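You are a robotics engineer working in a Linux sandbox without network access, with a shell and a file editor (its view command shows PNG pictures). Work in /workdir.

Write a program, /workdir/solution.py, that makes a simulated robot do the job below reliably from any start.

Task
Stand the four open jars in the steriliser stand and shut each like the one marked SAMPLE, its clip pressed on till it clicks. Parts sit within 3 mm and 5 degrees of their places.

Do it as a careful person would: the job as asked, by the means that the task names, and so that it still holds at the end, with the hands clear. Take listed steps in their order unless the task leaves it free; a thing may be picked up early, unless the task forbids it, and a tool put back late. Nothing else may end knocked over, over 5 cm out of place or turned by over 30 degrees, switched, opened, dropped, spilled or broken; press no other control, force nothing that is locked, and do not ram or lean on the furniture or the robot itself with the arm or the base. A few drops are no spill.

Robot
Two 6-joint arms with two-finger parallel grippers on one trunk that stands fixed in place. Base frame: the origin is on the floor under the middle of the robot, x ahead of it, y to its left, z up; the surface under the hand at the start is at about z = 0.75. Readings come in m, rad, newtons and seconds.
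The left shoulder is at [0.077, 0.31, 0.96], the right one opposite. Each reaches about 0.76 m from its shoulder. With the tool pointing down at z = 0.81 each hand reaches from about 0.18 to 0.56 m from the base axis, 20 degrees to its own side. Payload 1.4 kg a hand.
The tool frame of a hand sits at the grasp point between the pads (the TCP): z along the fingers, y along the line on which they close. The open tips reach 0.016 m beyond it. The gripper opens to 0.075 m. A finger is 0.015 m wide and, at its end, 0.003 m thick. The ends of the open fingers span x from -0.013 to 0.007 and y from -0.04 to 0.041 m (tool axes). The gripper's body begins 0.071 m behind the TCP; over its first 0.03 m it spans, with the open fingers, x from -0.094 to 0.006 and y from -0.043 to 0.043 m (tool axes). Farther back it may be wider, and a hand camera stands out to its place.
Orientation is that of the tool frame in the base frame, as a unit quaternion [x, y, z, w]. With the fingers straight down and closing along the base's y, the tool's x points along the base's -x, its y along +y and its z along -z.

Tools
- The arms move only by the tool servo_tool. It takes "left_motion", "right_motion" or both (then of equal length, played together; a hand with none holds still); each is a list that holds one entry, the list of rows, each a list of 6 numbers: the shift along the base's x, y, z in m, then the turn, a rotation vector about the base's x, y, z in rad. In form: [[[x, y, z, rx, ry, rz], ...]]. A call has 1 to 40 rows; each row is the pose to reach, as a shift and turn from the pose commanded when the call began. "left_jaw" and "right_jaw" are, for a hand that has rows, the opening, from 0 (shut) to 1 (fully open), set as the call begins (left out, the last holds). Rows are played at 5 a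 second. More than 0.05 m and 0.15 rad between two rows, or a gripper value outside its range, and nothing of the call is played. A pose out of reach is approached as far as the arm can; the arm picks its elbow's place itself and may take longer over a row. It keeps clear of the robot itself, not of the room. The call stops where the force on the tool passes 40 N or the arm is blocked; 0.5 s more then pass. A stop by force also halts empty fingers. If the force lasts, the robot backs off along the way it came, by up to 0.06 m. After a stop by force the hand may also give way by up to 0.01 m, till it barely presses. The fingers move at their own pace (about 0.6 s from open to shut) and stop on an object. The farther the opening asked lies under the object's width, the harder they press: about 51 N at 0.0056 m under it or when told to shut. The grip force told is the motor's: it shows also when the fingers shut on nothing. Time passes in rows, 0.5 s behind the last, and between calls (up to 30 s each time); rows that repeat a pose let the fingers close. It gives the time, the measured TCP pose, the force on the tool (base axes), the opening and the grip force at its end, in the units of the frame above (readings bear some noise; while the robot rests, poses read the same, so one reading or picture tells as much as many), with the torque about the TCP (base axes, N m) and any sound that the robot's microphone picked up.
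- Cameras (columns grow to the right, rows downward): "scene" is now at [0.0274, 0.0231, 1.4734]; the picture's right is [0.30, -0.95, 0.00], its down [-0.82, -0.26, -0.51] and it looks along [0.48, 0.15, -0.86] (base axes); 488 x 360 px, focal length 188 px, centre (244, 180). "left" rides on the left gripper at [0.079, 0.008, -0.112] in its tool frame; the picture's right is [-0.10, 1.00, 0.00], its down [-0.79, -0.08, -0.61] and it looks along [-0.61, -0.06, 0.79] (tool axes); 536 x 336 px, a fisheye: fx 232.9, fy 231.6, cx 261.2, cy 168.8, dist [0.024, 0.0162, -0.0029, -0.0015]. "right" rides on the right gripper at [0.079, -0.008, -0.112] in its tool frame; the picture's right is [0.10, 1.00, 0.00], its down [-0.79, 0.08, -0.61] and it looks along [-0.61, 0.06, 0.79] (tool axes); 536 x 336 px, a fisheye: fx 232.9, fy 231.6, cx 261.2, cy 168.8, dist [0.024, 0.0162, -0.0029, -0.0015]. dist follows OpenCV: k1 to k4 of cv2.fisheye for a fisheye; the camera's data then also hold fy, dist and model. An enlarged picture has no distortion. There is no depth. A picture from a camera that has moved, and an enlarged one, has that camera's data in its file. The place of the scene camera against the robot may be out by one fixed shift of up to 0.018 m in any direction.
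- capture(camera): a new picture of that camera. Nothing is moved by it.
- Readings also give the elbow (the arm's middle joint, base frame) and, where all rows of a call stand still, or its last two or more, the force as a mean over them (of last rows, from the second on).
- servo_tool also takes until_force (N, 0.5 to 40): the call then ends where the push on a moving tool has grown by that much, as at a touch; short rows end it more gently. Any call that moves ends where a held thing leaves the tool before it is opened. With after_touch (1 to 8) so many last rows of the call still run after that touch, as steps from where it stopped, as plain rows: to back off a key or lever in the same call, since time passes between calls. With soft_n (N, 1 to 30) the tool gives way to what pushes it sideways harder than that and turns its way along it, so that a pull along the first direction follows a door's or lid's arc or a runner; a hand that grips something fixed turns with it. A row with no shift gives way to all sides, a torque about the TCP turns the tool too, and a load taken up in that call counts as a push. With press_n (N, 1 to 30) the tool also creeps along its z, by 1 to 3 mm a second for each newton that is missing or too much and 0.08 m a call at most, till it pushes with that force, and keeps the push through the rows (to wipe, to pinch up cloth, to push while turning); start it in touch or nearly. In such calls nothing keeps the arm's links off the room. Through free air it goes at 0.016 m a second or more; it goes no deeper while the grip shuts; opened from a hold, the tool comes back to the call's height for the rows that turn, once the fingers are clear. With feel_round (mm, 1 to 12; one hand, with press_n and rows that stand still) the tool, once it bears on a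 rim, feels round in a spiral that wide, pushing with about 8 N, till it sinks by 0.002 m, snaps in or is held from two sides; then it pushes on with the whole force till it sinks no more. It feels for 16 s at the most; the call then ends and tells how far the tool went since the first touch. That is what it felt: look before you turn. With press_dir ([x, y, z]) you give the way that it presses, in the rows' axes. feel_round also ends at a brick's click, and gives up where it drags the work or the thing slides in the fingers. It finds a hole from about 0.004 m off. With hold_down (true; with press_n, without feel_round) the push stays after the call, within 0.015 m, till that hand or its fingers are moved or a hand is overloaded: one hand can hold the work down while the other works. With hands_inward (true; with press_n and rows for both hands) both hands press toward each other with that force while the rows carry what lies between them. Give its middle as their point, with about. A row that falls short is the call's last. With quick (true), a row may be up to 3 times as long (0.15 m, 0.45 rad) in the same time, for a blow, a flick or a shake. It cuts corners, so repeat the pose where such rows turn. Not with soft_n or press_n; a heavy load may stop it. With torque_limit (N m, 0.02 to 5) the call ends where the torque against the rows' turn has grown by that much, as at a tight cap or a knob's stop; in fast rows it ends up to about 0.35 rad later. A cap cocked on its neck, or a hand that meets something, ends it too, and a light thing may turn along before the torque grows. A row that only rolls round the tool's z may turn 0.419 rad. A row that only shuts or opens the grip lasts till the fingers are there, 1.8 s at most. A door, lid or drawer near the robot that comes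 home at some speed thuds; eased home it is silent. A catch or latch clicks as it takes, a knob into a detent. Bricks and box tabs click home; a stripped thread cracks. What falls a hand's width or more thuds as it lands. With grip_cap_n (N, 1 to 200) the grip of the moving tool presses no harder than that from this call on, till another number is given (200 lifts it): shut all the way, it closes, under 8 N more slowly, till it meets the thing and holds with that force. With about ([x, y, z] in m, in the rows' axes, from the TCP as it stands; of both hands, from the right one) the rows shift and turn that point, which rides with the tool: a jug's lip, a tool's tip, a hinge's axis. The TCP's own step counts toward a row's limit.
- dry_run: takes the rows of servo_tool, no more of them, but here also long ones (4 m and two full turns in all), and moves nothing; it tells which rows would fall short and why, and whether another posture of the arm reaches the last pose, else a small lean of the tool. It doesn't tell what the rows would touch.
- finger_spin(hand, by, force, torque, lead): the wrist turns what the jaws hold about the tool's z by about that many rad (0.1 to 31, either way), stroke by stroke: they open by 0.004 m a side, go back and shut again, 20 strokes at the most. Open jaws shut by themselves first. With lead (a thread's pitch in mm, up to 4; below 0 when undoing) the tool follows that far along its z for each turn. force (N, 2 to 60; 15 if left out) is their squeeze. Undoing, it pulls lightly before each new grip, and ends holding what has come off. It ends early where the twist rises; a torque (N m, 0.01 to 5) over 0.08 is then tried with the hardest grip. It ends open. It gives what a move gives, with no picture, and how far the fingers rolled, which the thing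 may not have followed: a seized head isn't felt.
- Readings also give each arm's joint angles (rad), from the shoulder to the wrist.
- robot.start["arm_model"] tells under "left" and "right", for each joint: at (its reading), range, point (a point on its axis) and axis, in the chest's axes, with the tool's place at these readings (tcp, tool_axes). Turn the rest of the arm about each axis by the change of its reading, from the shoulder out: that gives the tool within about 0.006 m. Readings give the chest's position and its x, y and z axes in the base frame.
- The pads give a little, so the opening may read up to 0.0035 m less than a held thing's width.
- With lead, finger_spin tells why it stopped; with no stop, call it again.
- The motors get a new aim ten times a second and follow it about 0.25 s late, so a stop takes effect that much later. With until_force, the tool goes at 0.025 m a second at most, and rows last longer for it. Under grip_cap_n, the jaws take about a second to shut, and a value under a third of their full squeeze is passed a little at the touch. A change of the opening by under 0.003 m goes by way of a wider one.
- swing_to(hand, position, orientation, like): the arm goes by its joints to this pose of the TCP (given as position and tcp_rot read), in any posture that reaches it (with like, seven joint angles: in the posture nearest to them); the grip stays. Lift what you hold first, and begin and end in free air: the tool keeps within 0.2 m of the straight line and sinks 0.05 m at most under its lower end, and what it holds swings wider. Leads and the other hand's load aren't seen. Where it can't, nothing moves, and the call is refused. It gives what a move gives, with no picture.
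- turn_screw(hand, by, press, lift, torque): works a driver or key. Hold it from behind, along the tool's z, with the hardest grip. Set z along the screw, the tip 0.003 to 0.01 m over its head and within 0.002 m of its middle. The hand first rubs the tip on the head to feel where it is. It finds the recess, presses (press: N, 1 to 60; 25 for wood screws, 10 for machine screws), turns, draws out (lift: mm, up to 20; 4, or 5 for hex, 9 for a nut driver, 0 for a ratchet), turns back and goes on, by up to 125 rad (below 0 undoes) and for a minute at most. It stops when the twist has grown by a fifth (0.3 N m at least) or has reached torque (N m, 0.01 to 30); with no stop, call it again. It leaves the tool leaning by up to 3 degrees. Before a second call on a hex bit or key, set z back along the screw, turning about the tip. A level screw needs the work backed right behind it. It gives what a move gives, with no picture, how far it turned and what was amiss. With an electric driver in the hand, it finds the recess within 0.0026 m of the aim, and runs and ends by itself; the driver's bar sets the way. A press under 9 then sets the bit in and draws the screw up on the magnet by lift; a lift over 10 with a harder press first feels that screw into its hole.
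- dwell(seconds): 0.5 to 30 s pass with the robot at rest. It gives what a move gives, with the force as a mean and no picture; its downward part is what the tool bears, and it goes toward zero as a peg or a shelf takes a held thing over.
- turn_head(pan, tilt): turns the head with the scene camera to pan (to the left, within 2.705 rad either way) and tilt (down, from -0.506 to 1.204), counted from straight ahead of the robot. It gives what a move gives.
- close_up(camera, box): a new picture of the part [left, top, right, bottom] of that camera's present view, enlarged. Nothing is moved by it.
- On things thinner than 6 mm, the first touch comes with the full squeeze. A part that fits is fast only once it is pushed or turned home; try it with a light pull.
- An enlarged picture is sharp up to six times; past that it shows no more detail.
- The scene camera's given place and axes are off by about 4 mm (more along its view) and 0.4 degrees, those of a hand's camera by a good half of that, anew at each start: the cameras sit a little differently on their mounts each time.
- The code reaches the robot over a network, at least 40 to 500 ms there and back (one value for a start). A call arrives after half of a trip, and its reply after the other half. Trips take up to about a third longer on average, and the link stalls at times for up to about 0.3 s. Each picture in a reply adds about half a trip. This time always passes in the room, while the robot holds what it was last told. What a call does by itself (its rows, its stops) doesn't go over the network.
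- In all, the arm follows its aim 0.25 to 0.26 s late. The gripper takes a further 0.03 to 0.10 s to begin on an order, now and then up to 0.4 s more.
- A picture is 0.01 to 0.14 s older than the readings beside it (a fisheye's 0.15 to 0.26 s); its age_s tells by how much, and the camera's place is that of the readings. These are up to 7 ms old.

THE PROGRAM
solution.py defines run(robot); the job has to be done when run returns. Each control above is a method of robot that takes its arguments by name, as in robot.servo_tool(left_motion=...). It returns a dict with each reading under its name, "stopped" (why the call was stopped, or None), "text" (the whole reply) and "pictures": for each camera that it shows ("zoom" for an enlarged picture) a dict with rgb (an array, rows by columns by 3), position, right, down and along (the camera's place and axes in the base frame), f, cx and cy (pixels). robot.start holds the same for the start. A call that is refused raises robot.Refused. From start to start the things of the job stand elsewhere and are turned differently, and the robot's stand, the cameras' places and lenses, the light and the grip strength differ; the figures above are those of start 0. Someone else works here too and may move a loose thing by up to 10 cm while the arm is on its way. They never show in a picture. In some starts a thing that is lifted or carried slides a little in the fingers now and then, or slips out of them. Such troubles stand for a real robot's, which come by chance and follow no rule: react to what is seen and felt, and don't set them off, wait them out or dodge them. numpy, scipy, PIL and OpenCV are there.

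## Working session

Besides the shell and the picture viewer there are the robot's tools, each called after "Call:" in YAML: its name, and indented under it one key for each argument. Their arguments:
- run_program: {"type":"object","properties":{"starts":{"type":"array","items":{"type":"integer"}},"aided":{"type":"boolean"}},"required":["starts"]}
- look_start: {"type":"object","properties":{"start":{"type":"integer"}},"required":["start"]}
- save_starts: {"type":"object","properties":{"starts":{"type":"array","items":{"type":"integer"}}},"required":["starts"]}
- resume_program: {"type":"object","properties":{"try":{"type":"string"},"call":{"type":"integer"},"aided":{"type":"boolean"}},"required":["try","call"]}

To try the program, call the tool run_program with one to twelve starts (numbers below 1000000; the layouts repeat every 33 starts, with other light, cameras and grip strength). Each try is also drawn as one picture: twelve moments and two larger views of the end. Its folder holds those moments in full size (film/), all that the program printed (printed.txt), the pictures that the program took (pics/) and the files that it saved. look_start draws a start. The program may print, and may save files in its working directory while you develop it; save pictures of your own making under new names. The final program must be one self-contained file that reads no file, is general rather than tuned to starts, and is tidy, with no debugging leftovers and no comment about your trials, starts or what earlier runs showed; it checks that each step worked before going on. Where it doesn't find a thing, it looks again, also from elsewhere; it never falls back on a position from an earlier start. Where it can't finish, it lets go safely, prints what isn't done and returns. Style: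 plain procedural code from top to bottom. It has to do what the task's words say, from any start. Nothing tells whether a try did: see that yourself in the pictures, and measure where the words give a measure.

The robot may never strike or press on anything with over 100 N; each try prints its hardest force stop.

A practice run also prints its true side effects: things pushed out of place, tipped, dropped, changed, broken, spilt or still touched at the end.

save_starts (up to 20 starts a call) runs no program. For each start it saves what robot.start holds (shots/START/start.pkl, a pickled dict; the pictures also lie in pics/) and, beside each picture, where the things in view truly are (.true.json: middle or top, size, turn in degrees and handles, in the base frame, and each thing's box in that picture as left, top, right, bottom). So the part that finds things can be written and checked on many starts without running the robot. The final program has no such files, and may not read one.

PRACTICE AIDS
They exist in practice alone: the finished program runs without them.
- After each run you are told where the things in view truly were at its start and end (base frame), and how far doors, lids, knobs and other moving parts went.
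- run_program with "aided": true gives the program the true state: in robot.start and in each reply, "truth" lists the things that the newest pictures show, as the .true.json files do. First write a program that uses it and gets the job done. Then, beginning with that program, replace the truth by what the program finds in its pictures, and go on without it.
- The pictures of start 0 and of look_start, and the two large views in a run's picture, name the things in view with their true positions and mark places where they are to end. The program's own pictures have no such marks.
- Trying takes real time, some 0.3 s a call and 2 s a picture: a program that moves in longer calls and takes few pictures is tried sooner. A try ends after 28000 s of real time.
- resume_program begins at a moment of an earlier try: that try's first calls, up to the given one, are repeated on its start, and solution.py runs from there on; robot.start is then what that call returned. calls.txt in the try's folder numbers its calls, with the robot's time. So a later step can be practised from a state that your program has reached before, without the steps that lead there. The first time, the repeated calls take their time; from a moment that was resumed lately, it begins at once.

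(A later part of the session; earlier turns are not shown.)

```bash
cd /workdir && cat src/80_handle.py
```

```text
# ---------------------------------------------------------------- taking and putting down

WEIGHTS = {"jar": 1.5, "ring": 0.0, "lid": 0.3, "clip": 0.1}
# How far over its seat each part begins to slip over or into what is below it, and how far aside it may be there.
ENTRIES = {"jar": 0.022, "ring": 0.0095, "lid": 0.0065, "clip": 0.029}
LEEWAYS = {"jar": 0.0025, "ring": 0.0012, "lid": 0.0018, "clip": 0.0018}
LEAST_CLOSE_SUPPORT = {"jar": 0.36, "ring": 0.5, "lid": 0.36, "clip": 0.38}
OFF_CENTRE = 0.0017


def finger_clouds(arm):
    return [moved(tool_pose(arm), finger_points(arm["opening"], side)) for side in (1, -1)]


def spot(camera, world, arm, thing, reach):
    """Note the thing's pose as this hand picture shows it; False if it isn't within a few times this reach."""
    kind, cover = thing["kind"], silhouettes(camera, finger_clouds(arm))
    seen = refit(camera, thing, reach, cover)
    others = [refit(camera, thing, 2 * reach, cover, 0.2)]
    if seen["support"] < LEAST_CLOSE_SUPPORT[kind] + 0.15:
        others.append(recognise(camera, kind, project(camera, landmark(thing)), grounds_of(world), cover))
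    for other in others:
        seen = other if other["support"] > seen["support"] + 0.04 else seen
    if seen["support"] > LEAST_CLOSE_SUPPORT[kind]:
        thing.update(pose=seen["pose"], support=0.0, doubtful=False)
    return seen["support"] > LEAST_CLOSE_SUPPORT[kind]


def confirm(robot, world, arm, thing, reach):
    """Look at a thing with the hand camera from where that is, and forget the thing if it isn't there."""
    if spot(hand_view(robot, arm, landmark(thing), 0.06), world, arm, thing, reach):
        return True
    forget(world, thing)
    return False


def is_near(pose, other, distance, angle):
    step = step_between(pose, other)
    return np.linalg.norm(step[:3]) < distance and np.linalg.norm(step[3:]) < angle


def is_within(miss, aside, height):
    return np.linalg.norm(miss[:2]) < aside and abs(miss[2]) < height


def holding(arm, hold):
    return hold["width"] - 0.004 < arm["opening"] < hold["width"] + 0.005


def forget(world, thing):
    world["things"] = [other for other in world["things"] if other is not thing]
    world["lost"] = landmark(thing)


def let_go(robot, arm, hold, height):
    set_jaws(robot, arm, hold["opening"])
    arm["tip"], arm["load"] = np.eye(4), 0.0
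    rise(robot, arm, height)


def reach_for(robot, world, arm, thing, hold):
    """Look at a thing from close by and bring the fingers into this hold on it.
    Gives the thing's pose in the tool frame then; None if they don't get there."""
    margins, thin = margins_of(heights_of(world, [thing])), thing["kind"] == "ring"
    for attempt in range(5):
        cost, planned, in_hand = best_grip(arm, hold, thing["pose"], margins)
        hover = max(0.035, points_of(thing)[:, 2].max() - moved(planned, hand_points(0))[:, 2].min() + 0.018)
        if not (np.isfinite(cost)
                and travel(robot, arm, hover_joints(arm, planned, hover), heights_of(world), opening=hold["opening"])):
            return None
        before = thing["pose"]
        if not confirm(robot, world, arm, thing, 0.005):
            world["disproved"].append(thing)
            return None
        trim = shift(z=sunk_by(thing, grounds_of(world)[0], 0.008))
        thing["pose"], arm["origin"] = trim @ thing["pose"], arm["origin"] + trim[:3, 3]
        tool = thing["pose"] @ np.linalg.inv(before) @ planned
        if is_near(trim @ planned, tool, 0.005, 0.07 + 0.03 * attempt):
            miss = creep(robot, arm, shift(z=0.004 * thin) @ tool, 0.0015, 0.002)
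            if thin and is_within(miss, 0.003, 0.004):
                miss = creep(robot, arm, shift(z=-0.002) @ tool, 0.005, 0.0015, tries=2) + [0, 0, 0.002]
            if is_within(miss, 0.0035, 0.003 + 0.001 * attempt):
                return shift(*miss @ tool[:3, :3] * [1, 0, 1]) @ in_hand
            rise(robot, arm, hover)
    return None


def take(robot, world, arm, thing, hold):
    """Grip a thing and lift it; False if it isn't in the fingers then."""
    in_hand = reach_for(robot, world, arm, thing, hold)
    if in_hand is None:
        return False
    set_jaws(robot, arm, 0)
    if holding(arm, hold):
        arm["tip"], arm["load"] = in_hand, WEIGHTS[thing["kind"]]
        rise(robot, arm, 0.03)
    gripped = holding(arm, hold)
    thing["missed"] = 0 if gripped else thing["missed"] + 1
    if not gripped:
        let_go(robot, arm, hold, 0.04)
    return gripped


def draw_near(robot, world, arm, lid, hold, goal):
    """Press the fingertips on a lid and slide it to its goal; whether it has come nearer to that."""
    if reach_for(robot, world, arm, lid, hold) is None:
        return False
    way = (goal - lid["pose"])[:3, 3] * [1, 1, 0]
    path = joints_for(arm, np.array([shift(*step) for step in np.linspace(0, way, 4)]) @ tool_pose(arm))
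    start, arm["load"] = tool_pose(arm), -4.0
    play(robot, arm, leg(arm, arm["command"], path, 12))
    relax(robot, arm)
    lid["pose"] = shift(*(tool_pose(arm) - start)[:2, 3] / 2) @ lid["pose"]
    rise(robot, arm, 0.045)
    return confirm(robot, world, arm, lid, 0.008) and is_near(lid["pose"], goal, np.linalg.norm(way) / 2, np.inf)


def held_part(camera, arm, kind, hold):
    """The pose of the part in the fingers, in the tool frame; None if the picture doesn't show it there."""
    tool, cover = tool_pose(arm), silhouettes(camera, finger_clouds(arm))
    slack, least = 0.1 if kind == "ring" else 0.03, LEAST_CLOSE_SUPPORT[kind]
    pinch, best = tool @ hold["pinch"], None
    for factor, roll, pitch in ((1, 0, 0), (2.5, 0, 0), (1.5, 0.3, 0), (1.5, -0.3, 0), (2, 0, 0.4), (2, 0, -0.4)):
        if (roll or pitch) and least > LEAST_CLOSE_SUPPORT[kind] + 0.12:
            break
        guess = pinch @ turn("x", roll) @ turn("y", pitch) @ np.linalg.inv(pinch) @ tip_pose(arm)
        pose, support = fit_shape(camera, SHAPES[kind], guess, pinch,
                                  [0.003 * factor, 0.0006, 0.003 * factor, slack, 0.1 * factor, slack], cover)
        if support > least:
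            best, least = np.linalg.inv(tool) @ pose, support + 0.04
    return best


def seat_view(robot, world, arm, point, seat):
    """A hand picture at the stand. Where it shows enough holes, they trim the arm's calibration for this seat."""
    camera = hand_view(robot, arm, point, 0.085)
    stand = stand_by_holes(camera, world["stand"])
    camera["trimmed"] = stand is not None
    if camera["trimmed"]:
        error = (stand @ np.linalg.inv(world["stand"]) @ seat - seat)[:3, 3]
        arm["origin"], camera["pose"] = arm["origin"] - error, shift(*-error) @ camera["pose"]
    return camera


def stack_foot(camera, stack, guess, clouds):
    """Where the picture shows the foot of a stack's axis; the guess if it doesn't."""
    foot = shift(*guess[:2, 3], PLATE)
    shape = np.concatenate([raised(SHAPES[part["kind"]], SEATS[part["kind"]]) for part in stack if part["kind"] != "clip"])
    shape = shape[(shape[:, 2] > ENTRIES["jar"]) & (np.hypot(shape[:, 0], shape[:, 1]) < 0.0292)]
    spread = [0.0015, 0.0015, 0.0008] if camera["trimmed"] else [0.003, 0.003, 0.003]
    pose, support = fit_shape(camera, shape, foot, foot, [*spread, 0, 0, 0], silhouettes(camera, clouds))
    return (pose if support > 0.3 else foot)[:3, 3]


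def press_home(robot, arm):
    """Press harder and harder till the clip clicks; whether it does."""
    for force in (4, 8, 12, 16):
        arm["load"] = -force
        if arm["clicked"] or not play(robot, arm, eased(arm, [arm["command"], command_for(arm, arm["joints"])], 4)):
            break
    relax(robot, arm)
    return arm["clicked"]


def lower(robot, arm, kind, goal, seating, lenience):
    """Ease the part onto its goal; False if it comes out too far aside or a clip doesn't click.
    A ring is left over the jar's neck, which is in the way of the inner finger."""
    if seating:
        fingertips = moved(np.linalg.inv(arm["tip"]), hand_points(arm["opening"]))[:, 2].min()
        entry = shift(z=ENTRIES[kind] + 0.0025 - min(fingertips, 0)) @ goal
        if not is_within(creep(robot, arm, entry, 0.0008, 0.003), LEEWAYS[kind] * lenience, 0.006):
            return False
        if kind == "ring":
            return True
    if not is_within(creep(robot, arm, shift(z=0.003) @ goal, 0.001, 0.002, tries=4), 0.004, 0.008) and seating:
        return False
    miss = creep(robot, arm, shift(z=-0.001) @ goal, 0.005, 0.0012, tries=2)
    if seating and kind == "clip":
        return is_within(miss, 0.0018 * lenience, 0.008) and press_home(robot, arm)
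    return not seating or is_within(miss, 0.0025 * lenience, 0.004)


def handiest(arm, hold, goals, margins):
    """The goal, in any spin that comes to the same, at which the part in the fingers is easiest to let go of.
    The first one has the advantage; None if none will do."""
    goals = (goals[:, None] @ [turn("z", spin - hold["spins"][0]) for spin in hold["spins"]]).reshape(-1, 4, 4)
    costs = tool_costs(arm, goals @ np.linalg.inv(arm["tip"]), hold["opening"], margins)
    costs[1:] += 0.3
    return goals[np.argmin(costs)] if np.isfinite(costs).any() else None


def bring(robot, world, arm, thing, hold, goals, stack):
    """Carry the part to one of the goals, measure both there and ease it down; whether that worked."""
    kind, heights = thing["kind"], heights_of(world, [thing])
    margins = margins_of(heights_of(world, [thing, *(stack or [])]))
    hover = max(0.035, 0 if stack is None else ENTRIES[kind] + 0.02)
    for attempt in range(6):
        goal = handiest(arm, hold, goals, margins)
        if goal is None:
            return False
        planned, origin = goal @ np.linalg.inv(arm["tip"]), arm["origin"]
        there = travel(robot, arm, hover_joints(arm, goal, hover), heights, moved(arm["tip"], SHAPES[kind][::7, :3]))
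        if not holding(arm, hold):
            return False
        middle = (landmark(dict(thing, pose=tip_pose(arm))) + goal[:3, 3]) / 2
        camera = hand_view(robot, arm, middle, 0.07) if stack is None else seat_view(robot, world, arm, middle, goal)
        in_hand = held_part(camera, arm, kind, hold)
        arm["tip"] = arm["tip"] if in_hand is None else in_hand
        if stack:
            foot = stack_foot(camera, stack, goal, [*finger_clouds(arm), points_of(dict(thing, pose=tip_pose(arm)))])
            goal = shift(*foot + [0, 0, SEATS[kind]] - goal[:3, 3]) @ goal
        goals, planned = goal[None], shift(*arm["origin"] - origin) @ planned
        if there and is_near(planned, goal @ np.linalg.inv(arm["tip"]), 0.005, 0.06 + 0.01 * attempt):
            arm["clicked"] = False
            if lower(robot, arm, kind, goal, stack is not None, 1 + 0.15 * attempt) or arm["clicked"]:
                thing["pose"] = goal
                return True
            rise(robot, arm, hover)
    return False


def square_up(robot, world, arm, centre, way):
    """Shut the fingers round the flange of the jar in a cup, along this way if the arm can. That draws the jar
    to the cup's centre, and a ring that hangs on its neck with it."""
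    tools = np.concatenate([centre @ hold["tools"] for hold in HOLDS["jar"] if hold["cost"] == 0])
    others = [part for part in sum(world["stacks"], world["things"]) if is_near(part["pose"], centre, 0.09, np.inf)]
    costs = tool_costs(arm, tools, FULL_OPENING, margins_of(heights_of(world, others)))
    tool = tools[np.argmin(costs - 10 * np.abs(tools[:, :2, 1] @ unit(way[:2])))]
    if np.isfinite(costs).any() and travel(robot, arm, hover_joints(arm, tool, 0.045), heights_of(world), opening=FULL_OPENING):
        origin = arm["origin"]
        seat_view(robot, world, arm, centre[:3, 3] + [0, 0, 0.04], shift(z=SEATS["ring"]) @ centre)
        if np.linalg.norm(arm["origin"] - origin) > 0.002:
            arrive(robot, arm, hover_joints(arm, tool, 0.045))
        if is_within(creep(robot, arm, tool, 0.0008, 0.003), 0.002, 0.006):
            set_jaws(robot, arm, 0.056)
            set_jaws(robot, arm, FULL_OPENING)
        rise(robot, arm, 0.045)


def sits_well(robot, world, arm, thing, stack):
    """Look at a part that was left on a stack, set right what is askew; whether it sits as it should."""
    kind = thing["kind"]
    centre = min((world["stand"] @ shift(*place) for place in CUP_PLACES),
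                 key=lambda centre: np.linalg.norm((centre - thing["pose"])[:2, 3]))
    for attempt in range(4):
        camera = seat_view(robot, world, arm, landmark(thing) - [0, 0, SEATS[kind] / 3], thing["pose"])
        foot = stack_foot(camera, [*stack, thing], thing["pose"], finger_clouds(arm))
        for part in stack:
            part["pose"] = shift(*(foot - part["pose"][:3, 3])[:2]) @ part["pose"]
        seat = foot + [0, 0, SEATS[kind]]
        thing["pose"] = shift(*seat - thing["pose"][:3, 3]) @ upright(thing["pose"])
        if kind == "clip":
            return arm["clicked"]
        if not spot(camera, world, arm, thing, 0.003):
            forget(world, thing)
            return False
        askew, off_centre = thing["pose"][:3, 3] - seat, (foot - centre[:3, 3]) * camera["trimmed"]
        seated = np.linalg.norm(askew) < 0.0024 and thing["pose"][2, 2] > np.cos(0.06)
        hanging = kind == "ring" and not seated and np.linalg.norm(askew[:2]) < 0.008
        if attempt == 3 or not (hanging or seated and np.linalg.norm(off_centre[:2]) > OFF_CENTRE):
            break
        square_up(robot, world, arm, centre, askew + 0.01 * thing["pose"][:3, 2] if hanging else off_centre)
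    return seated


def put(robot, world, arm, thing, hold, goal, stack):
    """Put the part down at its goal, which is a seat on a stack or else on the board; whether that worked.
    A part that can't be brought there is laid on a free spot or else put back."""
    brought = bring(robot, world, arm, thing, hold, goal[None], stack)
    if not brought and holding(arm, hold):
        arm["misses"].append(arm["joints"])
        rests = resting_poses(world, thing, heights_of(world, [thing]))
        bring(robot, world, arm, thing, hold, np.r_[rests, [thing["pose"]]], None)
    lost = not holding(arm, hold)
    if lost:
        thing["pose"] = tip_pose(arm)
    elif thing["kind"] == "jar":
        relax(robot, arm)
        set_jaws(robot, arm, hold["width"] + 0.004)
    let_go(robot, arm, hold, 0.04)
    if brought and stack is not None:
        return sits_well(robot, world, arm, thing, stack)
    if lost:
        forget(world, thing)
    return not lost and confirm(robot, world, arm, thing, 0.003) and brought
```

```bash
cd /workdir && cat src/10_geometry.py src/20_arm.py src/30_camera.py
```

```text
"""Stand four jars in the steriliser stand and shut each with a ring, a lid and a clip.

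The scene camera finds the parts. Each arm is calibrated on the stand's grid of holes.
The hand cameras measure every part before it is gripped, in the fingers, and once it is put down.
Poses are 4 x 4 matrices in the base frame; lengths are in metres and angles in radians.
"""
from contextlib import suppress
from itertools import product

import cv2
import numpy as np
from scipy.optimize import least_squares
from scipy.spatial import cKDTree
from scipy.spatial.transform import Rotation

# ---------------------------------------------------------------- poses

DOWN = np.diag([-1.0, 1.0, -1.0, 1.0])


def shift(x=0.0, y=0.0, z=0.0):
    pose = np.eye(4)
    pose[:3, 3] = x, y, z
    return pose


def turn(axis, angle):
    i, j = {"x": (1, 2), "y": (2, 0), "z": (0, 1)}[axis]
    pose = np.eye(4)
    pose[i, i] = pose[j, j] = np.cos(angle)
    pose[j, i], pose[i, j] = np.sin(angle), -np.sin(angle)
    return pose


def as_pose(steps):
    """The poses of 6-vectors that hold a shift and a rotation vector."""
    steps = np.array(steps, float)
    poses = np.tile(np.eye(4), steps.shape[:-1] + (1, 1))
    poses[..., :3, :3] = Rotation.from_rotvec(steps[..., 3:]).as_matrix()
    poses[..., :3, 3] = steps[..., :3]
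    return poses


def step_between(start, end):
    """The shift and rotation vector, in base axes, that lead from one pose to another."""
    rotation = Rotation.from_matrix(end[:3, :3] @ start[:3, :3].T)
    return np.r_[end[:3, 3] - start[:3, 3], rotation.as_rotvec()]


def moved(poses, points):
    """Points given in the frame of each pose, in the outer frame."""
    return np.asarray(points) @ np.swapaxes(poses[..., :3, :3], -1, -2) + poses[..., None, :3, 3]


def upright(pose):
    """The pose turned about its origin by the least angle that makes its z point up."""
    axis = np.cross(pose[:3, 2], [0, 0, 1])
    angle = np.arccos(np.clip(pose[2, 2], -1, 1))
    result = as_pose(np.r_[pose[:3, 3], axis * angle / (np.linalg.norm(axis) + 1e-12)])
    result[:3, :3] = result[:3, :3] @ pose[:3, :3]
    return result


# ---------------------------------------------------------------- arms

UPPER_ARM, FOREARM, ELBOW_OFFSET, WRIST_LINK = 0.264, 0.245, 0.06, 0.074
WRIST_TO_TCP = shift(0.044, 0, 0.1663)
JOINT_LOW = np.array([-2.5, -1.5, 0.56, -1.5, -1.5, -2.03])
JOINT_HIGH = np.array([2.5, 2.0, 3.0, 1.5, 1.5, 2.03])
SHOULDER, ELBOW, PITCH = 1, 2, 3
# With an elbow straighter than this, friction reads as a great force when the hand moves out or in.
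STRETCHED = 0.86
FULL_OPENING = 0.075
# Every joint ends a move turning the same way, so that its friction lag and backlash stay the same.
SENSE = np.array([1, 1, 1, -1, -1, 1])
RUN_UP = np.array([0.012, 0.02, 0.02, 0.025, 0.02, 0.02])
# How far the command turns back before a joint does, and how that and its lag grow with the hand's lever.
BAND = np.array([0.016, 0.017, 0.03, 0.04, 0.036, 0.029])
BAND_PER_LEVER = np.array([0, 0.105, 0, 0, 0, 0])
LAG_PER_LEVER = np.array([0, 0.042, 0, 0, 0, 0])
STIFFNESS = np.array([35.0, 55.0, 45.0, 8.0, 8.0, 8.0])
POSE_WEIGHTS = np.array([1, 1, 1, 0.05, 0.05, 0.03]) * 1000


def new_arms(start):
    arms = []
    for name, side in (("left", 1), ("right", -1)):
        arm = {"name": name, "side": side, "both": arms, "base": np.array([0.06, 0.3 * side, 0.96]),
               "origin": np.zeros(3), "offsets": np.zeros(6), "lens": start["pictures"][name],
               "lag": np.array([0.008, 0.007, 0.013, -0.022, -0.019, 0.015]),
               "load": 0.0, "tip": np.eye(4), "clicked": False, "misses": []}
        take_readings(arm, start)
        arm["command"] = arm["joints"]
        arm["mount"] = np.linalg.inv(forward(arm, arm["joints"])) @ camera_of(arm["lens"])["pose"]
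        arms.append(arm)
    return arms


def forward(arm, joints):
    """The tool pose as the robot reckons it from azimuth, shoulder, elbow, pitch, roll and spin."""
    azimuth, shoulder, elbow, pitch, roll, spin = joints
    return (shift(*arm["base"]) @ turn("z", azimuth) @ shift(x=0.02)
            @ turn("y", shoulder) @ shift(z=UPPER_ARM)
            @ turn("y", elbow - np.pi / 2) @ shift(FOREARM, 0, ELBOW_OFFSET)
            @ turn("y", pitch - np.pi / 2) @ shift(z=-WRIST_LINK)
            @ turn("x", roll) @ turn("z", spin) @ DOWN @ WRIST_TO_TCP)


def tool_pose(arm, joints=None):
    """Where the tool truly is, by the arm's calibration."""
    joints = arm["joints"] if joints is None else joints
    return shift(*arm["origin"]) @ forward(arm, joints + arm["offsets"])


def tip_pose(arm, joints=None):
    """Where the part in the fingers is, or the tool if they are empty."""
    return tool_pose(arm, joints) @ arm["tip"]


def joints_for(arm, poses, straightest=0.3):
    """The inverse of tool_pose for a stack of poses; one that needs a straighter elbow is drawn in level."""
    wrists = poses @ np.linalg.inv(WRIST_TO_TCP) @ DOWN
    x, y, z = (wrists[:, :3, 3] - arm["base"] - arm["origin"]).T
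    azimuth = np.arctan2(y, x)
    hands = Rotation.from_euler("z", -azimuth[:, None]) * Rotation.from_matrix(wrists[:, :3, :3])
    tilt, roll, spin = hands.as_euler("YXZ").T
    out, up = np.hypot(x, y) - 0.02 + WRIST_LINK * np.sin(tilt), z + WRIST_LINK * np.cos(tilt)
    lower, crook = np.hypot(FOREARM, ELBOW_OFFSET), np.arctan2(ELBOW_OFFSET, FOREARM)
    farthest = UPPER_ARM**2 + lower**2 + 2 * UPPER_ARM * lower * np.cos(straightest - crook)
    out = np.minimum(out, np.sqrt(np.maximum(farthest - up**2, 0)))
    bend = np.arccos(np.clip((out**2 + up**2 - UPPER_ARM**2 - lower**2) / (2 * UPPER_ARM * lower), -1, 1))
    shoulder = np.arctan2(out, up) - np.arctan2(lower * np.sin(bend), UPPER_ARM + lower * np.cos(bend))
    elbow = bend + crook
    return np.c_[azimuth, shoulder, elbow, tilt - shoulder - elbow + np.pi, roll, spin] - arm["offsets"]


def room_in_joints(joints):
    return np.minimum(joints - JOINT_LOW, JOINT_HIGH - joints).min(axis=-1)


def tool_jacobian(arm, joints):
    pose = forward(arm, joints)
    return np.array([step_between(pose, forward(arm, joints + step)) for step in np.eye(6) * 1e-5]).T / 1e-5


def take_readings(arm, reply):
    """Note the opening and the joints; the finer reading of the TCP refines the rounded angles."""
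    name, side = arm["name"], arm["side"]
    angles = np.delete(reply[name + "_joint angles"], 2)
    joints = (angles - [0, 0, 0, 0, np.pi / 2, 0]) * [-side, 1, 1, 1, side, side]
    rest = reply[name + "_position"] - forward(arm, joints)[:3, 3]
    levers = tool_jacobian(arm, joints)[:3]
    arm["joints"] = joints + levers.T @ np.linalg.solve(levers @ levers.T + 0.005 * np.eye(3), rest)
    arm["opening"] = reply[name + "_gripper_width"]


def anchor(robot, arm, joints):
    """Command the arm outright to these joints nearby, so that later rows count from a known pose."""
    pose, side = forward(arm, joints), arm["side"]
    angles = np.insert(joints * [-side, 1, 1, 1, side, side] + [0, 0, 0, 0, np.pi / 2, 0], 2, 0)
    arm["command"] = joints
    with suppress(robot.Refused):
        take_readings(arm, robot.swing_to(hand=arm["name"], position=pose[:3, 3].tolist(), like=angles.tolist(),
                                          orientation=Rotation.from_matrix(pose[:3, :3]).as_quat().tolist()))


def eased(arm, waypoints, softness):
    """Rows of joints through the waypoints. Speed builds up and dies down over so many rows,
    because the soft joints overshoot a sudden stop."""
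    waypoints = np.concatenate([np.linspace(*pair, int(np.abs(pair[1] - pair[0]).max() / 0.1) + 1, endpoint=False)
                                for pair in zip(waypoints, waypoints[1:])] + [waypoints[-1:]])
    poses = [forward(arm, joints) for joints in waypoints]
    steps = np.array([step_between(*pair) for pair in zip(poses, poses[1:])])
    lengths = np.maximum(np.linalg.norm(steps[:, :3], axis=1) / 0.04, np.linalg.norm(steps[:, 3:], axis=1) / 0.12)
    marks = np.r_[0, np.cumsum(lengths + 1e-6)]
    speeds = np.convolve(np.ones(int(marks[-1]) + 1), np.hanning(softness + 2)[1:-1])
    times = np.cumsum(speeds) / speeds.sum() * marks[-1]
    return list(np.array([np.interp(times, marks, column) for column in waypoints.T]).T)


def play(robot, arm, rows, opening=None):
    """Command these rows of joints, and the opening if one is given; False if the arm doesn't get there.
    A stop leaves both arms commanded to where they are."""
    options = {} if opening is None else {arm["name"] + "_jaw": float(np.clip(opening / FULL_OPENING, 0, 1))}
    for part in np.array_split(np.array(rows), (len(rows) + 39) // 40):
        start = forward(arm, arm["command"])
        options[arm["name"] + "_motion"] = [[step_between(start, forward(arm, row)).tolist() for row in part]]
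        reply = robot.servo_tool(**options)
        arm["command"] = part[-1]
        take_readings(arm, reply)
        arm["clicked"] |= any(sound in reply["text"].partition("heard:")[2] for sound in ("click", "snap"))
        if reply["stopped"]:
            for each in arm["both"]:
                take_readings(each, reply)
                each["command"] = each["joints"]
            return False
        if np.abs(arm["command"] - arm["joints"]).max() > 0.13 and arm["load"] >= 0:
            anchor(robot, arm, arm["joints"])
            return False
    return True


def one_way_step(arm, joints, target, sense, least, still=(ELBOW,)):
    """The joint step nearest to the target in which each joint turns in its sense by at least so much.
    Some stay still, above all the elbow, which moves in jerks."""
    turns, least = np.delete(np.diag(sense), still, axis=0), np.delete(least, still)

    def error(sizes):
        return np.r_[step_between(tip_pose(arm, joints + sizes @ turns), target) * POSE_WEIGHTS, sizes]

    return least_squares(error, least + 0.005, bounds=(least, np.inf), x_scale=0.01, ftol=1e-4).x @ turns


def hover_joints(arm, target, height):
    """Joints about this high over a target, from which all joints reach it in their sense."""
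    joints = joints_for(arm, (target @ np.linalg.inv(arm["tip"]))[None])[0]
    return joints + one_way_step(arm, joints, shift(z=height) @ target, -SENSE, RUN_UP)


def command_for(arm, joints, drive=1.0):
    """The command that leaves the joints here, with the load in hand. A joint's drive is 1 where it comes
    in its sense, -1 where it comes against it, and 0 where it is to stay slack."""
    levers = -tool_jacobian(arm, joints)[2]
    lag = arm["lag"] + levers * (LAG_PER_LEVER - arm["load"] / STIFFNESS)
    return joints + lag - SENSE * (BAND + np.abs(levers) * BAND_PER_LEVER) * (1 - drive) / 2


def leg(arm, command, path, softness):
    """Rows that lead from a command along a path of joints, with each joint's friction taken up."""
    drives = np.tanh(np.diff(path, axis=0) * SENSE / 0.004)
    commands = np.array([command_for(arm, *pair) for pair in zip(path, np.r_[drives[:1], drives])])
    commands[0] = command + 0.7 * (commands[0] - command)
    return eased(arm, [command, commands[0]], 1) + eased(arm, commands, softness)


def legs_between(arm, start, end):
    """Rows from one place to another; at full stretch, the joint that lifts the hand turns before the other."""
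    change = (end - start)[[SHOULDER, ELBOW]]
    if min(start[ELBOW], end[ELBOW]) > STRETCHED - 0.06 or change.prod() > 0:
        return leg(arm, arm["command"], [start, end], 7)
    corner = start.copy()
    corner[[SHOULDER, ELBOW]] += np.minimum(change, 0)
    corner[PITCH] = min(corner[PITCH] - change.min(), JOINT_HIGH[PITCH])
    rows = leg(arm, arm["command"], [start, corner], 6)
    return rows + leg(arm, rows[-1], [corner, end], 7)


def arrive(robot, arm, joints):
    """Go to these joints with a short run-up, and learn how far they lag."""
    behind = joints - SENSE * RUN_UP
    rows = legs_between(arm, arm["joints"], behind)
    if not play(robot, arm, rows + leg(arm, rows[-1], [behind, joints], 6)):
        return False
    arm["lag"] = arm["lag"] + np.clip(arm["command"] - command_for(arm, arm["joints"]), -0.02, 0.02) * 0.4
    return True


def creep(robot, arm, target, aside, above, tries=6):
    """Come down on the target from a hover and nudge the tip till it is no farther aside of it or above it
    than this, or till it has gone astray. Gives the way that is left, which is endless if the arm is stopped."""
    extra = np.zeros(6)
    for attempt in range(tries):
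        miss = step_between(tip_pose(arm), target)[:3]
        far, low, wide = miss[2] < -0.02, -miss[2] < above, np.linalg.norm(miss[:2])
        if low and wide < aside or miss[2] > 0.003 or attempt and wide > 0.006:
            break
        aim = shift(z=0.009 if far else -miss[2] if low else above / 3) @ target
        step = one_way_step(arm, arm["joints"], aim, SENSE, np.zeros(6), [SHOULDER, ELBOW] if low else [ELBOW])
        driven = np.abs(step) > 0.001
        if not driven.any():
            break
        drive = np.where(driven, 1, np.insert(np.full(5, 0.4), ELBOW, 0))
        command = command_for(arm, arm["joints"] + step, drive) + extra * driven
        if not play(robot, arm, eased(arm, [arm["command"], command], 9 if far else 6)):
            return np.full(3, np.inf)
        extra[driven] = np.clip(command - command_for(arm, arm["joints"]), -0.02, 0.02)[driven]
    return step_between(tip_pose(arm), target)[:3]


def rise(robot, arm, height):
    """Go straight up."""
    step = one_way_step(arm, arm["joints"], shift(z=height) @ tip_pose(arm), -SENSE, np.zeros(6))
    play(robot, arm, leg(arm, arm["command"], [arm["joints"], arm["joints"] + step], 6))


def relax(robot, arm):
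    """Take all strain off the joints, so that the hand doesn't spring when it lets go."""
    arm["load"] = 0.0
    play(robot, arm, eased(arm, [arm["command"], command_for(arm, arm["joints"], 0)], 4))


def set_jaws(robot, arm, opening):
    """Open or shut the fingers where they are."""
    play(robot, arm, [arm["command"]] * 5, opening)


# ---------------------------------------------------------------- pictures

def camera_of(picture, pose=None):
    """A picture as a pinhole camera, at the given pose or else at the one that came with it."""
    if pose is None:
        pose = shift(*picture["position"])
        axes = np.array([picture["right"], picture["down"], picture["along"]]).T
        pose[:3, :3] = Rotation.from_matrix(axes).as_matrix()
    return {"pose": pose, "f": picture["f"], "centre": np.array([picture["cx"], picture["cy"]]),
            "rgb": picture["rgb"]}


def project(camera, points):
    local = (points - camera["pose"][:3, 3]) @ camera["pose"][:3, :3]
    return local[..., :2] / np.maximum(local[..., 2:], 1e-3) * camera["f"] + camera["centre"]


def on_level(camera, pixels, height):
    """The points at this height that the pixels show."""
    rays = np.c_[(pixels - camera["centre"]) / camera["f"], np.ones(len(pixels))] @ camera["pose"][:3, :3].T
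    return camera["pose"][:3, 3] + rays * (height - camera["pose"][2, 3]) / rays[:, 2:]


def sample(image, pixels):
    pixels = (pixels - 0.5).astype(np.float32)
    return cv2.remap(image, pixels[..., 0], pixels[..., 1], cv2.INTER_LINEAR, borderMode=cv2.BORDER_REPLICATE)


def level_grid(xs, ys, height):
    return np.stack(np.broadcast_arrays(xs[:, None], ys[None, :], height), axis=-1)


def close_up(robot, name, lens, pose, middle, half):
    size = np.array(lens["rgb"].shape[1::-1])
    middle = np.clip(middle, half, size - half)
    box = np.r_[middle - half, middle + half].tolist()
    return camera_of(robot.close_up(camera=name, box=box)["pictures"]["zoom"], pose)


def scene_view(robot, scene, point, focal):
    """An enlarged scene picture round a point, with this focal length."""
    half = np.array(scene["rgb"].shape[1::-1]) / 2 * scene["f"] / focal
    return close_up(robot, "scene", scene, scene["pose"], project(scene, np.asarray(point)), half)


def hand_view(robot, arm, point, radius):
    """An enlarged hand picture that shows this much round a point, taken once the arm has come to rest."""
    play(robot, arm, [arm["command"]])
    pose, lens = tool_pose(arm) @ arm["mount"], arm["lens"]
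    local = (point - pose[:3, 3]) @ pose[:3, :3]
    aside = np.linalg.norm(local[:2]) + 1e-9
    middle = local[:2] / aside * np.arctan2(aside, local[2]) * lens["f"] + [lens["cx"], lens["cy"]]
    half = np.clip(np.arctan2(radius, np.linalg.norm(local)) * lens["f"], 45, 120)
    return close_up(robot, arm["name"], lens, pose, middle, np.array([half, half]))
```

```bash
cd /workdir && cat src/70_plan.py src/50_space.py
```

```text
# ---------------------------------------------------------------- choosing holds

HOVER = 0.04
EXTRA_MOVE = 4.0


def holds(place, pinch, width, leans, spins=EVERY_YAW, slews=(0,), cost=0.0, room=0.02, seats=False, twist=0.0):
    """Ways to hold a part: the point of the tool that pinch gives for each lean comes to this place in the part.
    Each has the tool's pose in the part's frame for all the spins that come to the same.
    A light part may be taken askew by one of the slews; the fingers turn it square as they shut.
    Only holds in which the camera measures the part well serve to seat it; the others serve to fetch it."""
    return [{"pinch": shift(*pinch(lean)), "width": width, "cost": cost, "opening": min(width + room, FULL_OPENING),
             "spins": spins, "slews": np.radians(slews), "seats": seats,
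             "tools": np.array([turn("z", spin) @ shift(*place) @ turn("y", -lean) @ turn("z", twist) @ DOWN
                                @ np.linalg.inv(shift(*pinch(lean))) for spin in spins])}
            for lean in np.radians(leans)]


def pad(depth):
    return lambda lean: (0, 0, depth)


def lowest_corner(lean):
    return 0.005 * np.tanh(4 * lean), 0, 0.015


LEANS = [*range(-30, 40, 5), *range(40, 66, 2)]
FAR_LEANS = range(36, 66, 2)
SLEWS = (0, -15, 15, -30, 30)
ALONG, ACROSS = (0, np.pi), (np.pi / 2, -np.pi / 2)
# The dearest holds take a far part by its near edge, or twist the hand so that its camera clears the table.
HOLDS = {
    "jar": (holds((0, 0, 0.0605), pad(0.007), 0.058, LEANS, seats=True)
            + holds((0, 0, 0.036), pad(0.004), 0.054, range(-140, 141, 10), cost=1, seats=True)
            + holds((0, 0, 0.014), pad(0.008), 0.054, range(110, 146, 5), cost=3)),
    "ring": [hold for wall in (0.0257, -0.0257)
             for hold in holds((0, wall, 0), lowest_corner, 0.0065, LEANS, room=0.012, seats=True)],
    "lid": (holds((0, 0, 0.0095), pad(0.01), 0.058, LEANS, seats=True)
            + holds((-0.006, 0, 0.01), pad(0.013), 0.058, FAR_LEANS, cost=2)),
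    "clip": (holds((0, 0, 0.0385), pad(0.01), 0.018, LEANS, ALONG, SLEWS, seats=True)
             + holds((0, 0, 0.037), pad(0.01), 0.016, LEANS, ACROSS, SLEWS, 0.5)
             + holds((0, 0, 0.018), pad(0.008), 0.0634, range(-180, 180, 10), ALONG, SLEWS[:3], 2)
             + holds((-0.006, 0, 0.0385), pad(0.013), 0.018, FAR_LEANS, ALONG, SLEWS, 3)
             + [hold for twist in ACROSS
                for hold in holds((0, 0, 0.035), pad(0.009), 0.019, FAR_LEANS, ALONG, SLEWS, 4, 0.036, twist=twist)]),
}
# A lid that no hold reaches is drawn nearer with the shut fingertips on its top.
DRAWING = [hold for twist in ACROSS
           for hold in holds((-0.01, 0, 0.015), pad(0.016), 0.0, range(20, 56, 5), room=0.0, twist=twist)]


def margins_of(heights):
    """The height map widened by the room that a hand must have, and by the room that it should have."""
    return widened(heights, 0.004), widened(heights, 0.012)


def tool_costs(arm, tools, opening, margins):
    """How awkward each pose of the tool is; infinite where it is out of reach or the hand would hit something."""
    costs = np.full(len(tools), np.inf)
    near = np.linalg.norm(tools[:, :2, 3] - arm["base"][:2], axis=1) < 0.75
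    chosen = np.flatnonzero(near & (tools[:, 2, 2] < -0.4))
    if len(chosen) == 0:
        return costs
    joints = joints_for(arm, tools[chosen])
    room = np.minimum(room_in_joints(joints), room_in_joints(joints_for(arm, shift(z=HOVER) @ tools[chosen])))
    chosen, joints, room = chosen[room > 0.06], joints[room > 0.06], room[room > 0.06]
    line_of_sight = np.outer([0.3, 0.5, 0.7], arm["mount"][:3, 3])
    hand = np.r_[hand_points(opening), line_of_sight]
    points = moved(tools[chosen], hand)
    tight, loose = (points[..., 2] - height_at(heights, points) for heights in margins)
    cramped = (loose < np.clip(-hand[:, 2] * 0.2, -0.002, 0.012)).any(axis=1)
    lean = np.arccos(np.clip(-tools[chosen, 2, 2], -1, 1))
    awkward = (lean / 0.6)**2 + (joints[:, 4] / 0.7)**2 + (joints[:, 5] / 1.3)**2 + np.maximum(0.25 - room, 0) * 10
    for miss in arm["misses"]:
        awkward += 2 * np.exp(-((joints - miss)**2).sum(axis=1) / 0.1)
    costs[chosen] = np.where(tight[:, :-len(line_of_sight)].min(axis=1) > -0.002, awkward + 2 * cramped, np.inf)
    return costs


def cost_table(arms, kind, poses, margins):
    """The least cost for each of these poses of a part (rows) with each arm and hold (columns)."""
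    return np.array([tool_costs(arm, (poses[:, None] @ hold["tools"]).reshape(-1, 4, 4), hold["opening"], margins)
                     .reshape(len(poses), len(hold["tools"])).min(axis=1) + hold["cost"] / 2
                     for arm in arms for hold in HOLDS[kind]]).T


def best_grip(arm, hold, pose, margins):
    """The cost of taking a part with this hold, the tool's pose for it, and the part's pose in the fingers."""
    pivot = shift(*(pose @ hold["tools"][0] @ hold["pinch"])[:3, 3])
    slewed = np.array([pivot @ turn("z", slew) @ np.linalg.inv(pivot) @ pose for slew in hold["slews"]])
    tools = slewed[:, None] @ hold["tools"]
    costs = tool_costs(arm, tools.reshape(-1, 4, 4), hold["opening"], margins).reshape(len(slewed), -1)
    costs += hold["cost"] / 2 + (hold["slews"][:, None] / 0.3)**2
    slew, spin = np.unravel_index(np.argmin(costs), costs.shape)
    return costs[slew, spin], tools[slew, spin], np.linalg.inv(hold["tools"][spin])


def taking_costs(arms, thing, margins):
    return np.array([best_grip(arm, hold, thing["pose"], margins)[0] for arm in arms for hold in HOLDS[thing["kind"]]])


def resting_poses(world, thing, heights):
    """Poses on free spots of the board in which a part can wait for another hold or the other hand."""
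    kind = thing["kind"]
    spots = moved(world["board"], level_grid(np.arange(-0.12, 0.13, 0.03), np.arange(-0.36, 0.37, 0.03), 0.0))
    spots = spots[height_at(widened(heights, 0.05), spots) < BOARD + 0.001]
    rests = RESTS[kind][:2 if thing["pose"][2, 2] < 0.7 and kind in ("jar", "clip") else 1]
    return np.array([shift(*spot) @ shift(z=height) @ turn("z", yaw) @ turn("y", tilt) @ shift(z=-LANDMARKS[kind][0])
                     for tilt, height, yaws in rests for yaw in (yaws[:1] if kind == "ring" else yaws)
                     for spot in spots]).reshape(-1, 4, 4)


def first_move(arms, thing, taking, poses, table, onward, detours):
    """The first move on a thing's cheapest way. The table tells the costs of holding it at each pose,
    and onward what it costs to leave it there; so many times it may be put down on the way."""
    final = np.isfinite(onward)
    for _ in range(detours):
        onward = np.minimum(onward, (table + (table + onward[:, None]).min(axis=0)).min(axis=1) + EXTRA_MOVE)
    totals = taking + table + onward[:, None]
    row, column = np.unravel_index(np.argmin(totals), totals.shape)
    arm, hold = divmod(column, len(HOLDS[thing["kind"]]))
    return {"cost": totals[row, column] + 3 * thing["missed"], "least": taking.min(), "thing": thing, "arm": arms[arm],
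            "hold": HOLDS[thing["kind"]][hold], "goal": poses[row], "final": final[row]}


def seat_poses(world, cup, kind):
    """The poses in which the next part may sit on a stack; a clip keeps clear of the ring's tab."""
    stack = world["stacks"][cup]
    seat = shift(*(stack[0]["pose"] if stack else world["stand"] @ shift(*CUP_PLACES[cup]))[:2, 3], PLATE + SEATS[kind])
    poses = np.array([seat @ turn("z", yaw) for yaw in (EVERY_YAW[:12] if kind == "clip" else [0])])
    return poses[np.abs(poses[:, :3, 1] @ stack[1]["pose"][:3, 0]) < 0.8] if kind == "clip" else poses


def strays_at(world, cup):
    """The loose things that lie on a cup or its stack, the topmost first."""
    centre = (world["stand"] @ shift(*CUP_PLACES[cup]))[:2, 3]
    strays = [thing for thing in world["things"] if np.linalg.norm(points_of(thing)[:, :2] - centre, axis=1).min() < 0.03]
    return sorted(strays, key=lambda thing: -landmark(thing)[2])


def plan_seating(arms, world, cup, kind):
    """The next move that brings a part of this kind to this cup; None if there is no way."""
    seats, strays = seat_poses(world, cup, kind), strays_at(world, cup)
    if len(strays) > 1 or strays and strays[0]["kind"] != kind:
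        return plan_fetching(arms, world, strays[0])
    seating = 1.5 * cost_table(arms, kind, seats, margins_of(heights_of(world, world["stacks"][cup] + strays)))
    seating[:, [not hold["seats"] for _ in arms for hold in HOLDS[kind]]] = np.inf
    for detours in (0, 3):
        moves = []
        for thing in strays or [thing for thing in world["things"] if thing["kind"] == kind]:
            heights = heights_of(world, [thing])
            margins = margins_of(heights)
            rests = resting_poses(world, thing, heights) if detours else seats[:0]
            table = np.r_[seating, cost_table(arms, kind, rests, margins)]
            onward = np.r_[np.zeros(len(seats)), np.full(len(rests), np.inf)]
            taking = taking_costs(arms, thing, margins)
            moves.append(first_move(arms, thing, taking, np.r_[seats, rests], table, onward, detours))
        moves = [move for move in moves if np.isfinite(move["cost"])]
        move = min(moves, key=lambda move: move["cost"] - move["least"], default=None)
        if move and move["cost"] - move["least"] < seating.min() + EXTRA_MOVE:
            break
    return move


def with_full_stacks(world, heights):
    heights = heights.copy()
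    for place in CUP_PLACES:
        add_block(heights, moved(world["stand"] @ shift(*place), SHAPES["sample"][:, :3]))
    return heights


def plan_drawing(arms, world, lid):
    """The move that slides a lid over level ground to where a hold reaches it; None if there is none."""
    heights = heights_of(world, [lid])
    margins, rim = margins_of(heights), points_of(lid)[::5]
    ways = [turn("z", yaw)[:3, 0] * length for yaw in EVERY_YAW for length in (0.015, 0.022, 0.03, 0.045, 0.06, 0.08)]
    ways = [way for way in ways
            if height_at(heights, rim + np.linspace(0, way, 5)[:, None]).max() < lid["pose"][2, 3] + 0.006]
    if not ways:
        return None
    slides = np.array([shift(*way) for way in ways])
    onward = cost_table(arms, "lid", slides @ lid["pose"], margins).min(axis=1) + 10 * np.linalg.norm(ways, axis=1)
    moves = []
    for arm, hold in product(arms, DRAWING):
        cost, tool, _ = best_grip(arm, hold, lid["pose"], margins)
        costs = cost + tool_costs(arm, slides @ tool, 0.0, margins) + 2 * onward
        moves.append({"cost": costs.min(), "thing": lid, "arm": arm, "hold": hold,
                      "goal": slides[np.argmin(costs)] @ lid["pose"], "final": False})
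    return min((move for move in moves if np.isfinite(move["cost"])), key=lambda move: move["cost"], default=None)


def plan_fetching(arms, world, thing):
    """The next move that brings a thing to a free spot where the hands get at it well; None if there is none."""
    heights = heights_of(world, [thing])
    margins, rests = margins_of(with_full_stacks(world, heights)), resting_poses(world, thing, heights)
    rests = rests[np.linalg.norm(rests[:, :2, 3] - thing["pose"][:2, 3], axis=1) > 0.07]
    if len(rests) == 0:
        return None
    table = cost_table(arms, thing["kind"], rests, margins)
    onward = np.minimum(table.reshape(len(rests), len(arms), -1).min(axis=2), EXTRA_MOVE).sum(axis=1)
    onward[rests[:, 2, 2] < 0.7] = np.inf
    move = first_move(arms, thing, taking_costs(arms, thing, margins_of(heights)), rests, table, onward, 3)
    if np.isfinite(move["cost"]):
        return dict(move, final=False)
    return plan_drawing(arms, world, thing) if thing["kind"] == "lid" else None


def will_be_shut_in(arms, world, thing):
    """Whether a thing will be out of reach once the stand is full, or much harder to get at than before."""
    heights = heights_of(world, world["things"])
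    now, later = (taking_costs(arms, thing, margins_of(map_)).min() for map_ in (heights, with_full_stacks(world, heights)))
    return later >= now + 2.5


# ---------------------------------------------------------------- free space

TABLE, BOARD, PLATE = 0.75, 0.762, 0.765
CELL, CLEARANCE = 0.002, 0.035
MAP_X, MAP_Y = np.arange(0.0, 0.9, CELL), np.arange(-0.7, 0.8, CELL)
# Sections of a finger in the tool frame: z, x of its back, and its thickness.
FINGER = np.array([(0.015, -0.006, 0.003), (0.0, -0.018, 0.007), (-0.02, -0.037, 0.012),
                   (-0.04, -0.06, 0.022), (-0.056, -0.096, 0.03)])
FINGER_FRONT = 0.006


def finger_points(opening, side):
    levels = np.r_[FINGER[0, 0], 0.008, np.arange(0, -0.057, -0.014)]
    backs, thicknesses = (np.interp(-levels, -FINGER[:, 0], FINGER[:, k]) for k in (1, 2))
    return np.array([(x, side * (opening / 2 + y), z) for z, back, thickness in zip(levels, backs, thicknesses)
                     for x in np.linspace(back, FINGER_FRONT, 3) for y in (0, thickness)])


def hand_points(opening):
    """Points on the fingers, the palm, the wrist and the camera, in the tool frame."""
    palm = [(x, y, -0.062) for x in (-0.094, -0.044, 0.006) for y in (-0.045, -0.015, 0.015, 0.045)]
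    wrist = [(x, y, z) for x in (-0.075, -0.013) for y in (-0.03, 0.03) for z in (-0.11, -0.16, -0.24)]
    camera = [(x, y, z) for x, z in ((0.068, -0.118), (0.085, -0.1), (0.11, -0.118)) for y in (-0.024, 0, 0.024)]
    return np.r_[finger_points(opening, 1), finger_points(opening, -1), palm, wrist, camera]


def cells_of(points):
    cells = np.rint((points[..., :2] - [MAP_X[0], MAP_Y[0]]) / CELL).astype(int)
    return np.clip(cells, 0, [len(MAP_X) - 1, len(MAP_Y) - 1])


def height_at(heights, points):
    cells = cells_of(points)
    return heights[cells[..., 0], cells[..., 1]]


def add_block(heights, points):
    """Raise the height map to the top of these points, all over their outline."""
    block = np.zeros_like(heights)
    cv2.fillConvexPoly(block, cv2.convexHull(cells_of(points)[:, ::-1].astype(np.int32)), points[:, 2].max())
    np.maximum(heights, block, out=heights)


def widened(heights, margin):
    size = 2 * round(margin / CELL) + 1
    return cv2.dilate(heights, cv2.getStructuringElement(cv2.MORPH_ELLIPSE, (size, size)))


def travel(robot, arm, goal, heights, load=np.zeros((0, 3)), opening=None):
    """Rise, cross over everything in the height map and come down at the goal joints; False if that fails."""
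    line = np.linspace(arm["joints"], goal, int(np.abs(goal - arm["joints"]).max() / 0.05) + 2)
    poses = np.array([tool_pose(arm, joints) for joints in line])
    points = moved(poses, np.r_[hand_points(FULL_OPENING), load])
    climb = (height_at(widened(heights, 0.034), points) + CLEARANCE - points[..., 2]).max(axis=1)
    poses[:, 2, 3] = np.maximum(poses[:, 2, 3], (poses[:, 2, 3] + climb).max())
    path = np.clip(joints_for(arm, poses, STRETCHED), JOINT_LOW, JOINT_HIGH)
    if np.abs(path[0] - arm["joints"]).max() > 0.01 and not play(robot, arm, legs_between(arm, arm["joints"], path[0])):
        return False
    if not play(robot, arm, leg(arm, arm["command"], path, 6), opening):
        return False
    anchor(robot, arm, arm["command"])
    return arrive(robot, arm, goal)


def park(robot, arm, heights):
    """Take the hand to the side, out of the scene camera's view and the other arm's way."""
    pose = shift(0.18, 0.48 * arm["side"], 1.0) @ turn("z", arm["side"]) @ DOWN
    for _ in range(4):
        if np.linalg.norm(step_between(tool_pose(arm), pose)[:3]) < 0.05:
            break
        travel(robot, arm, joints_for(arm, pose[None])[0], heights)
```

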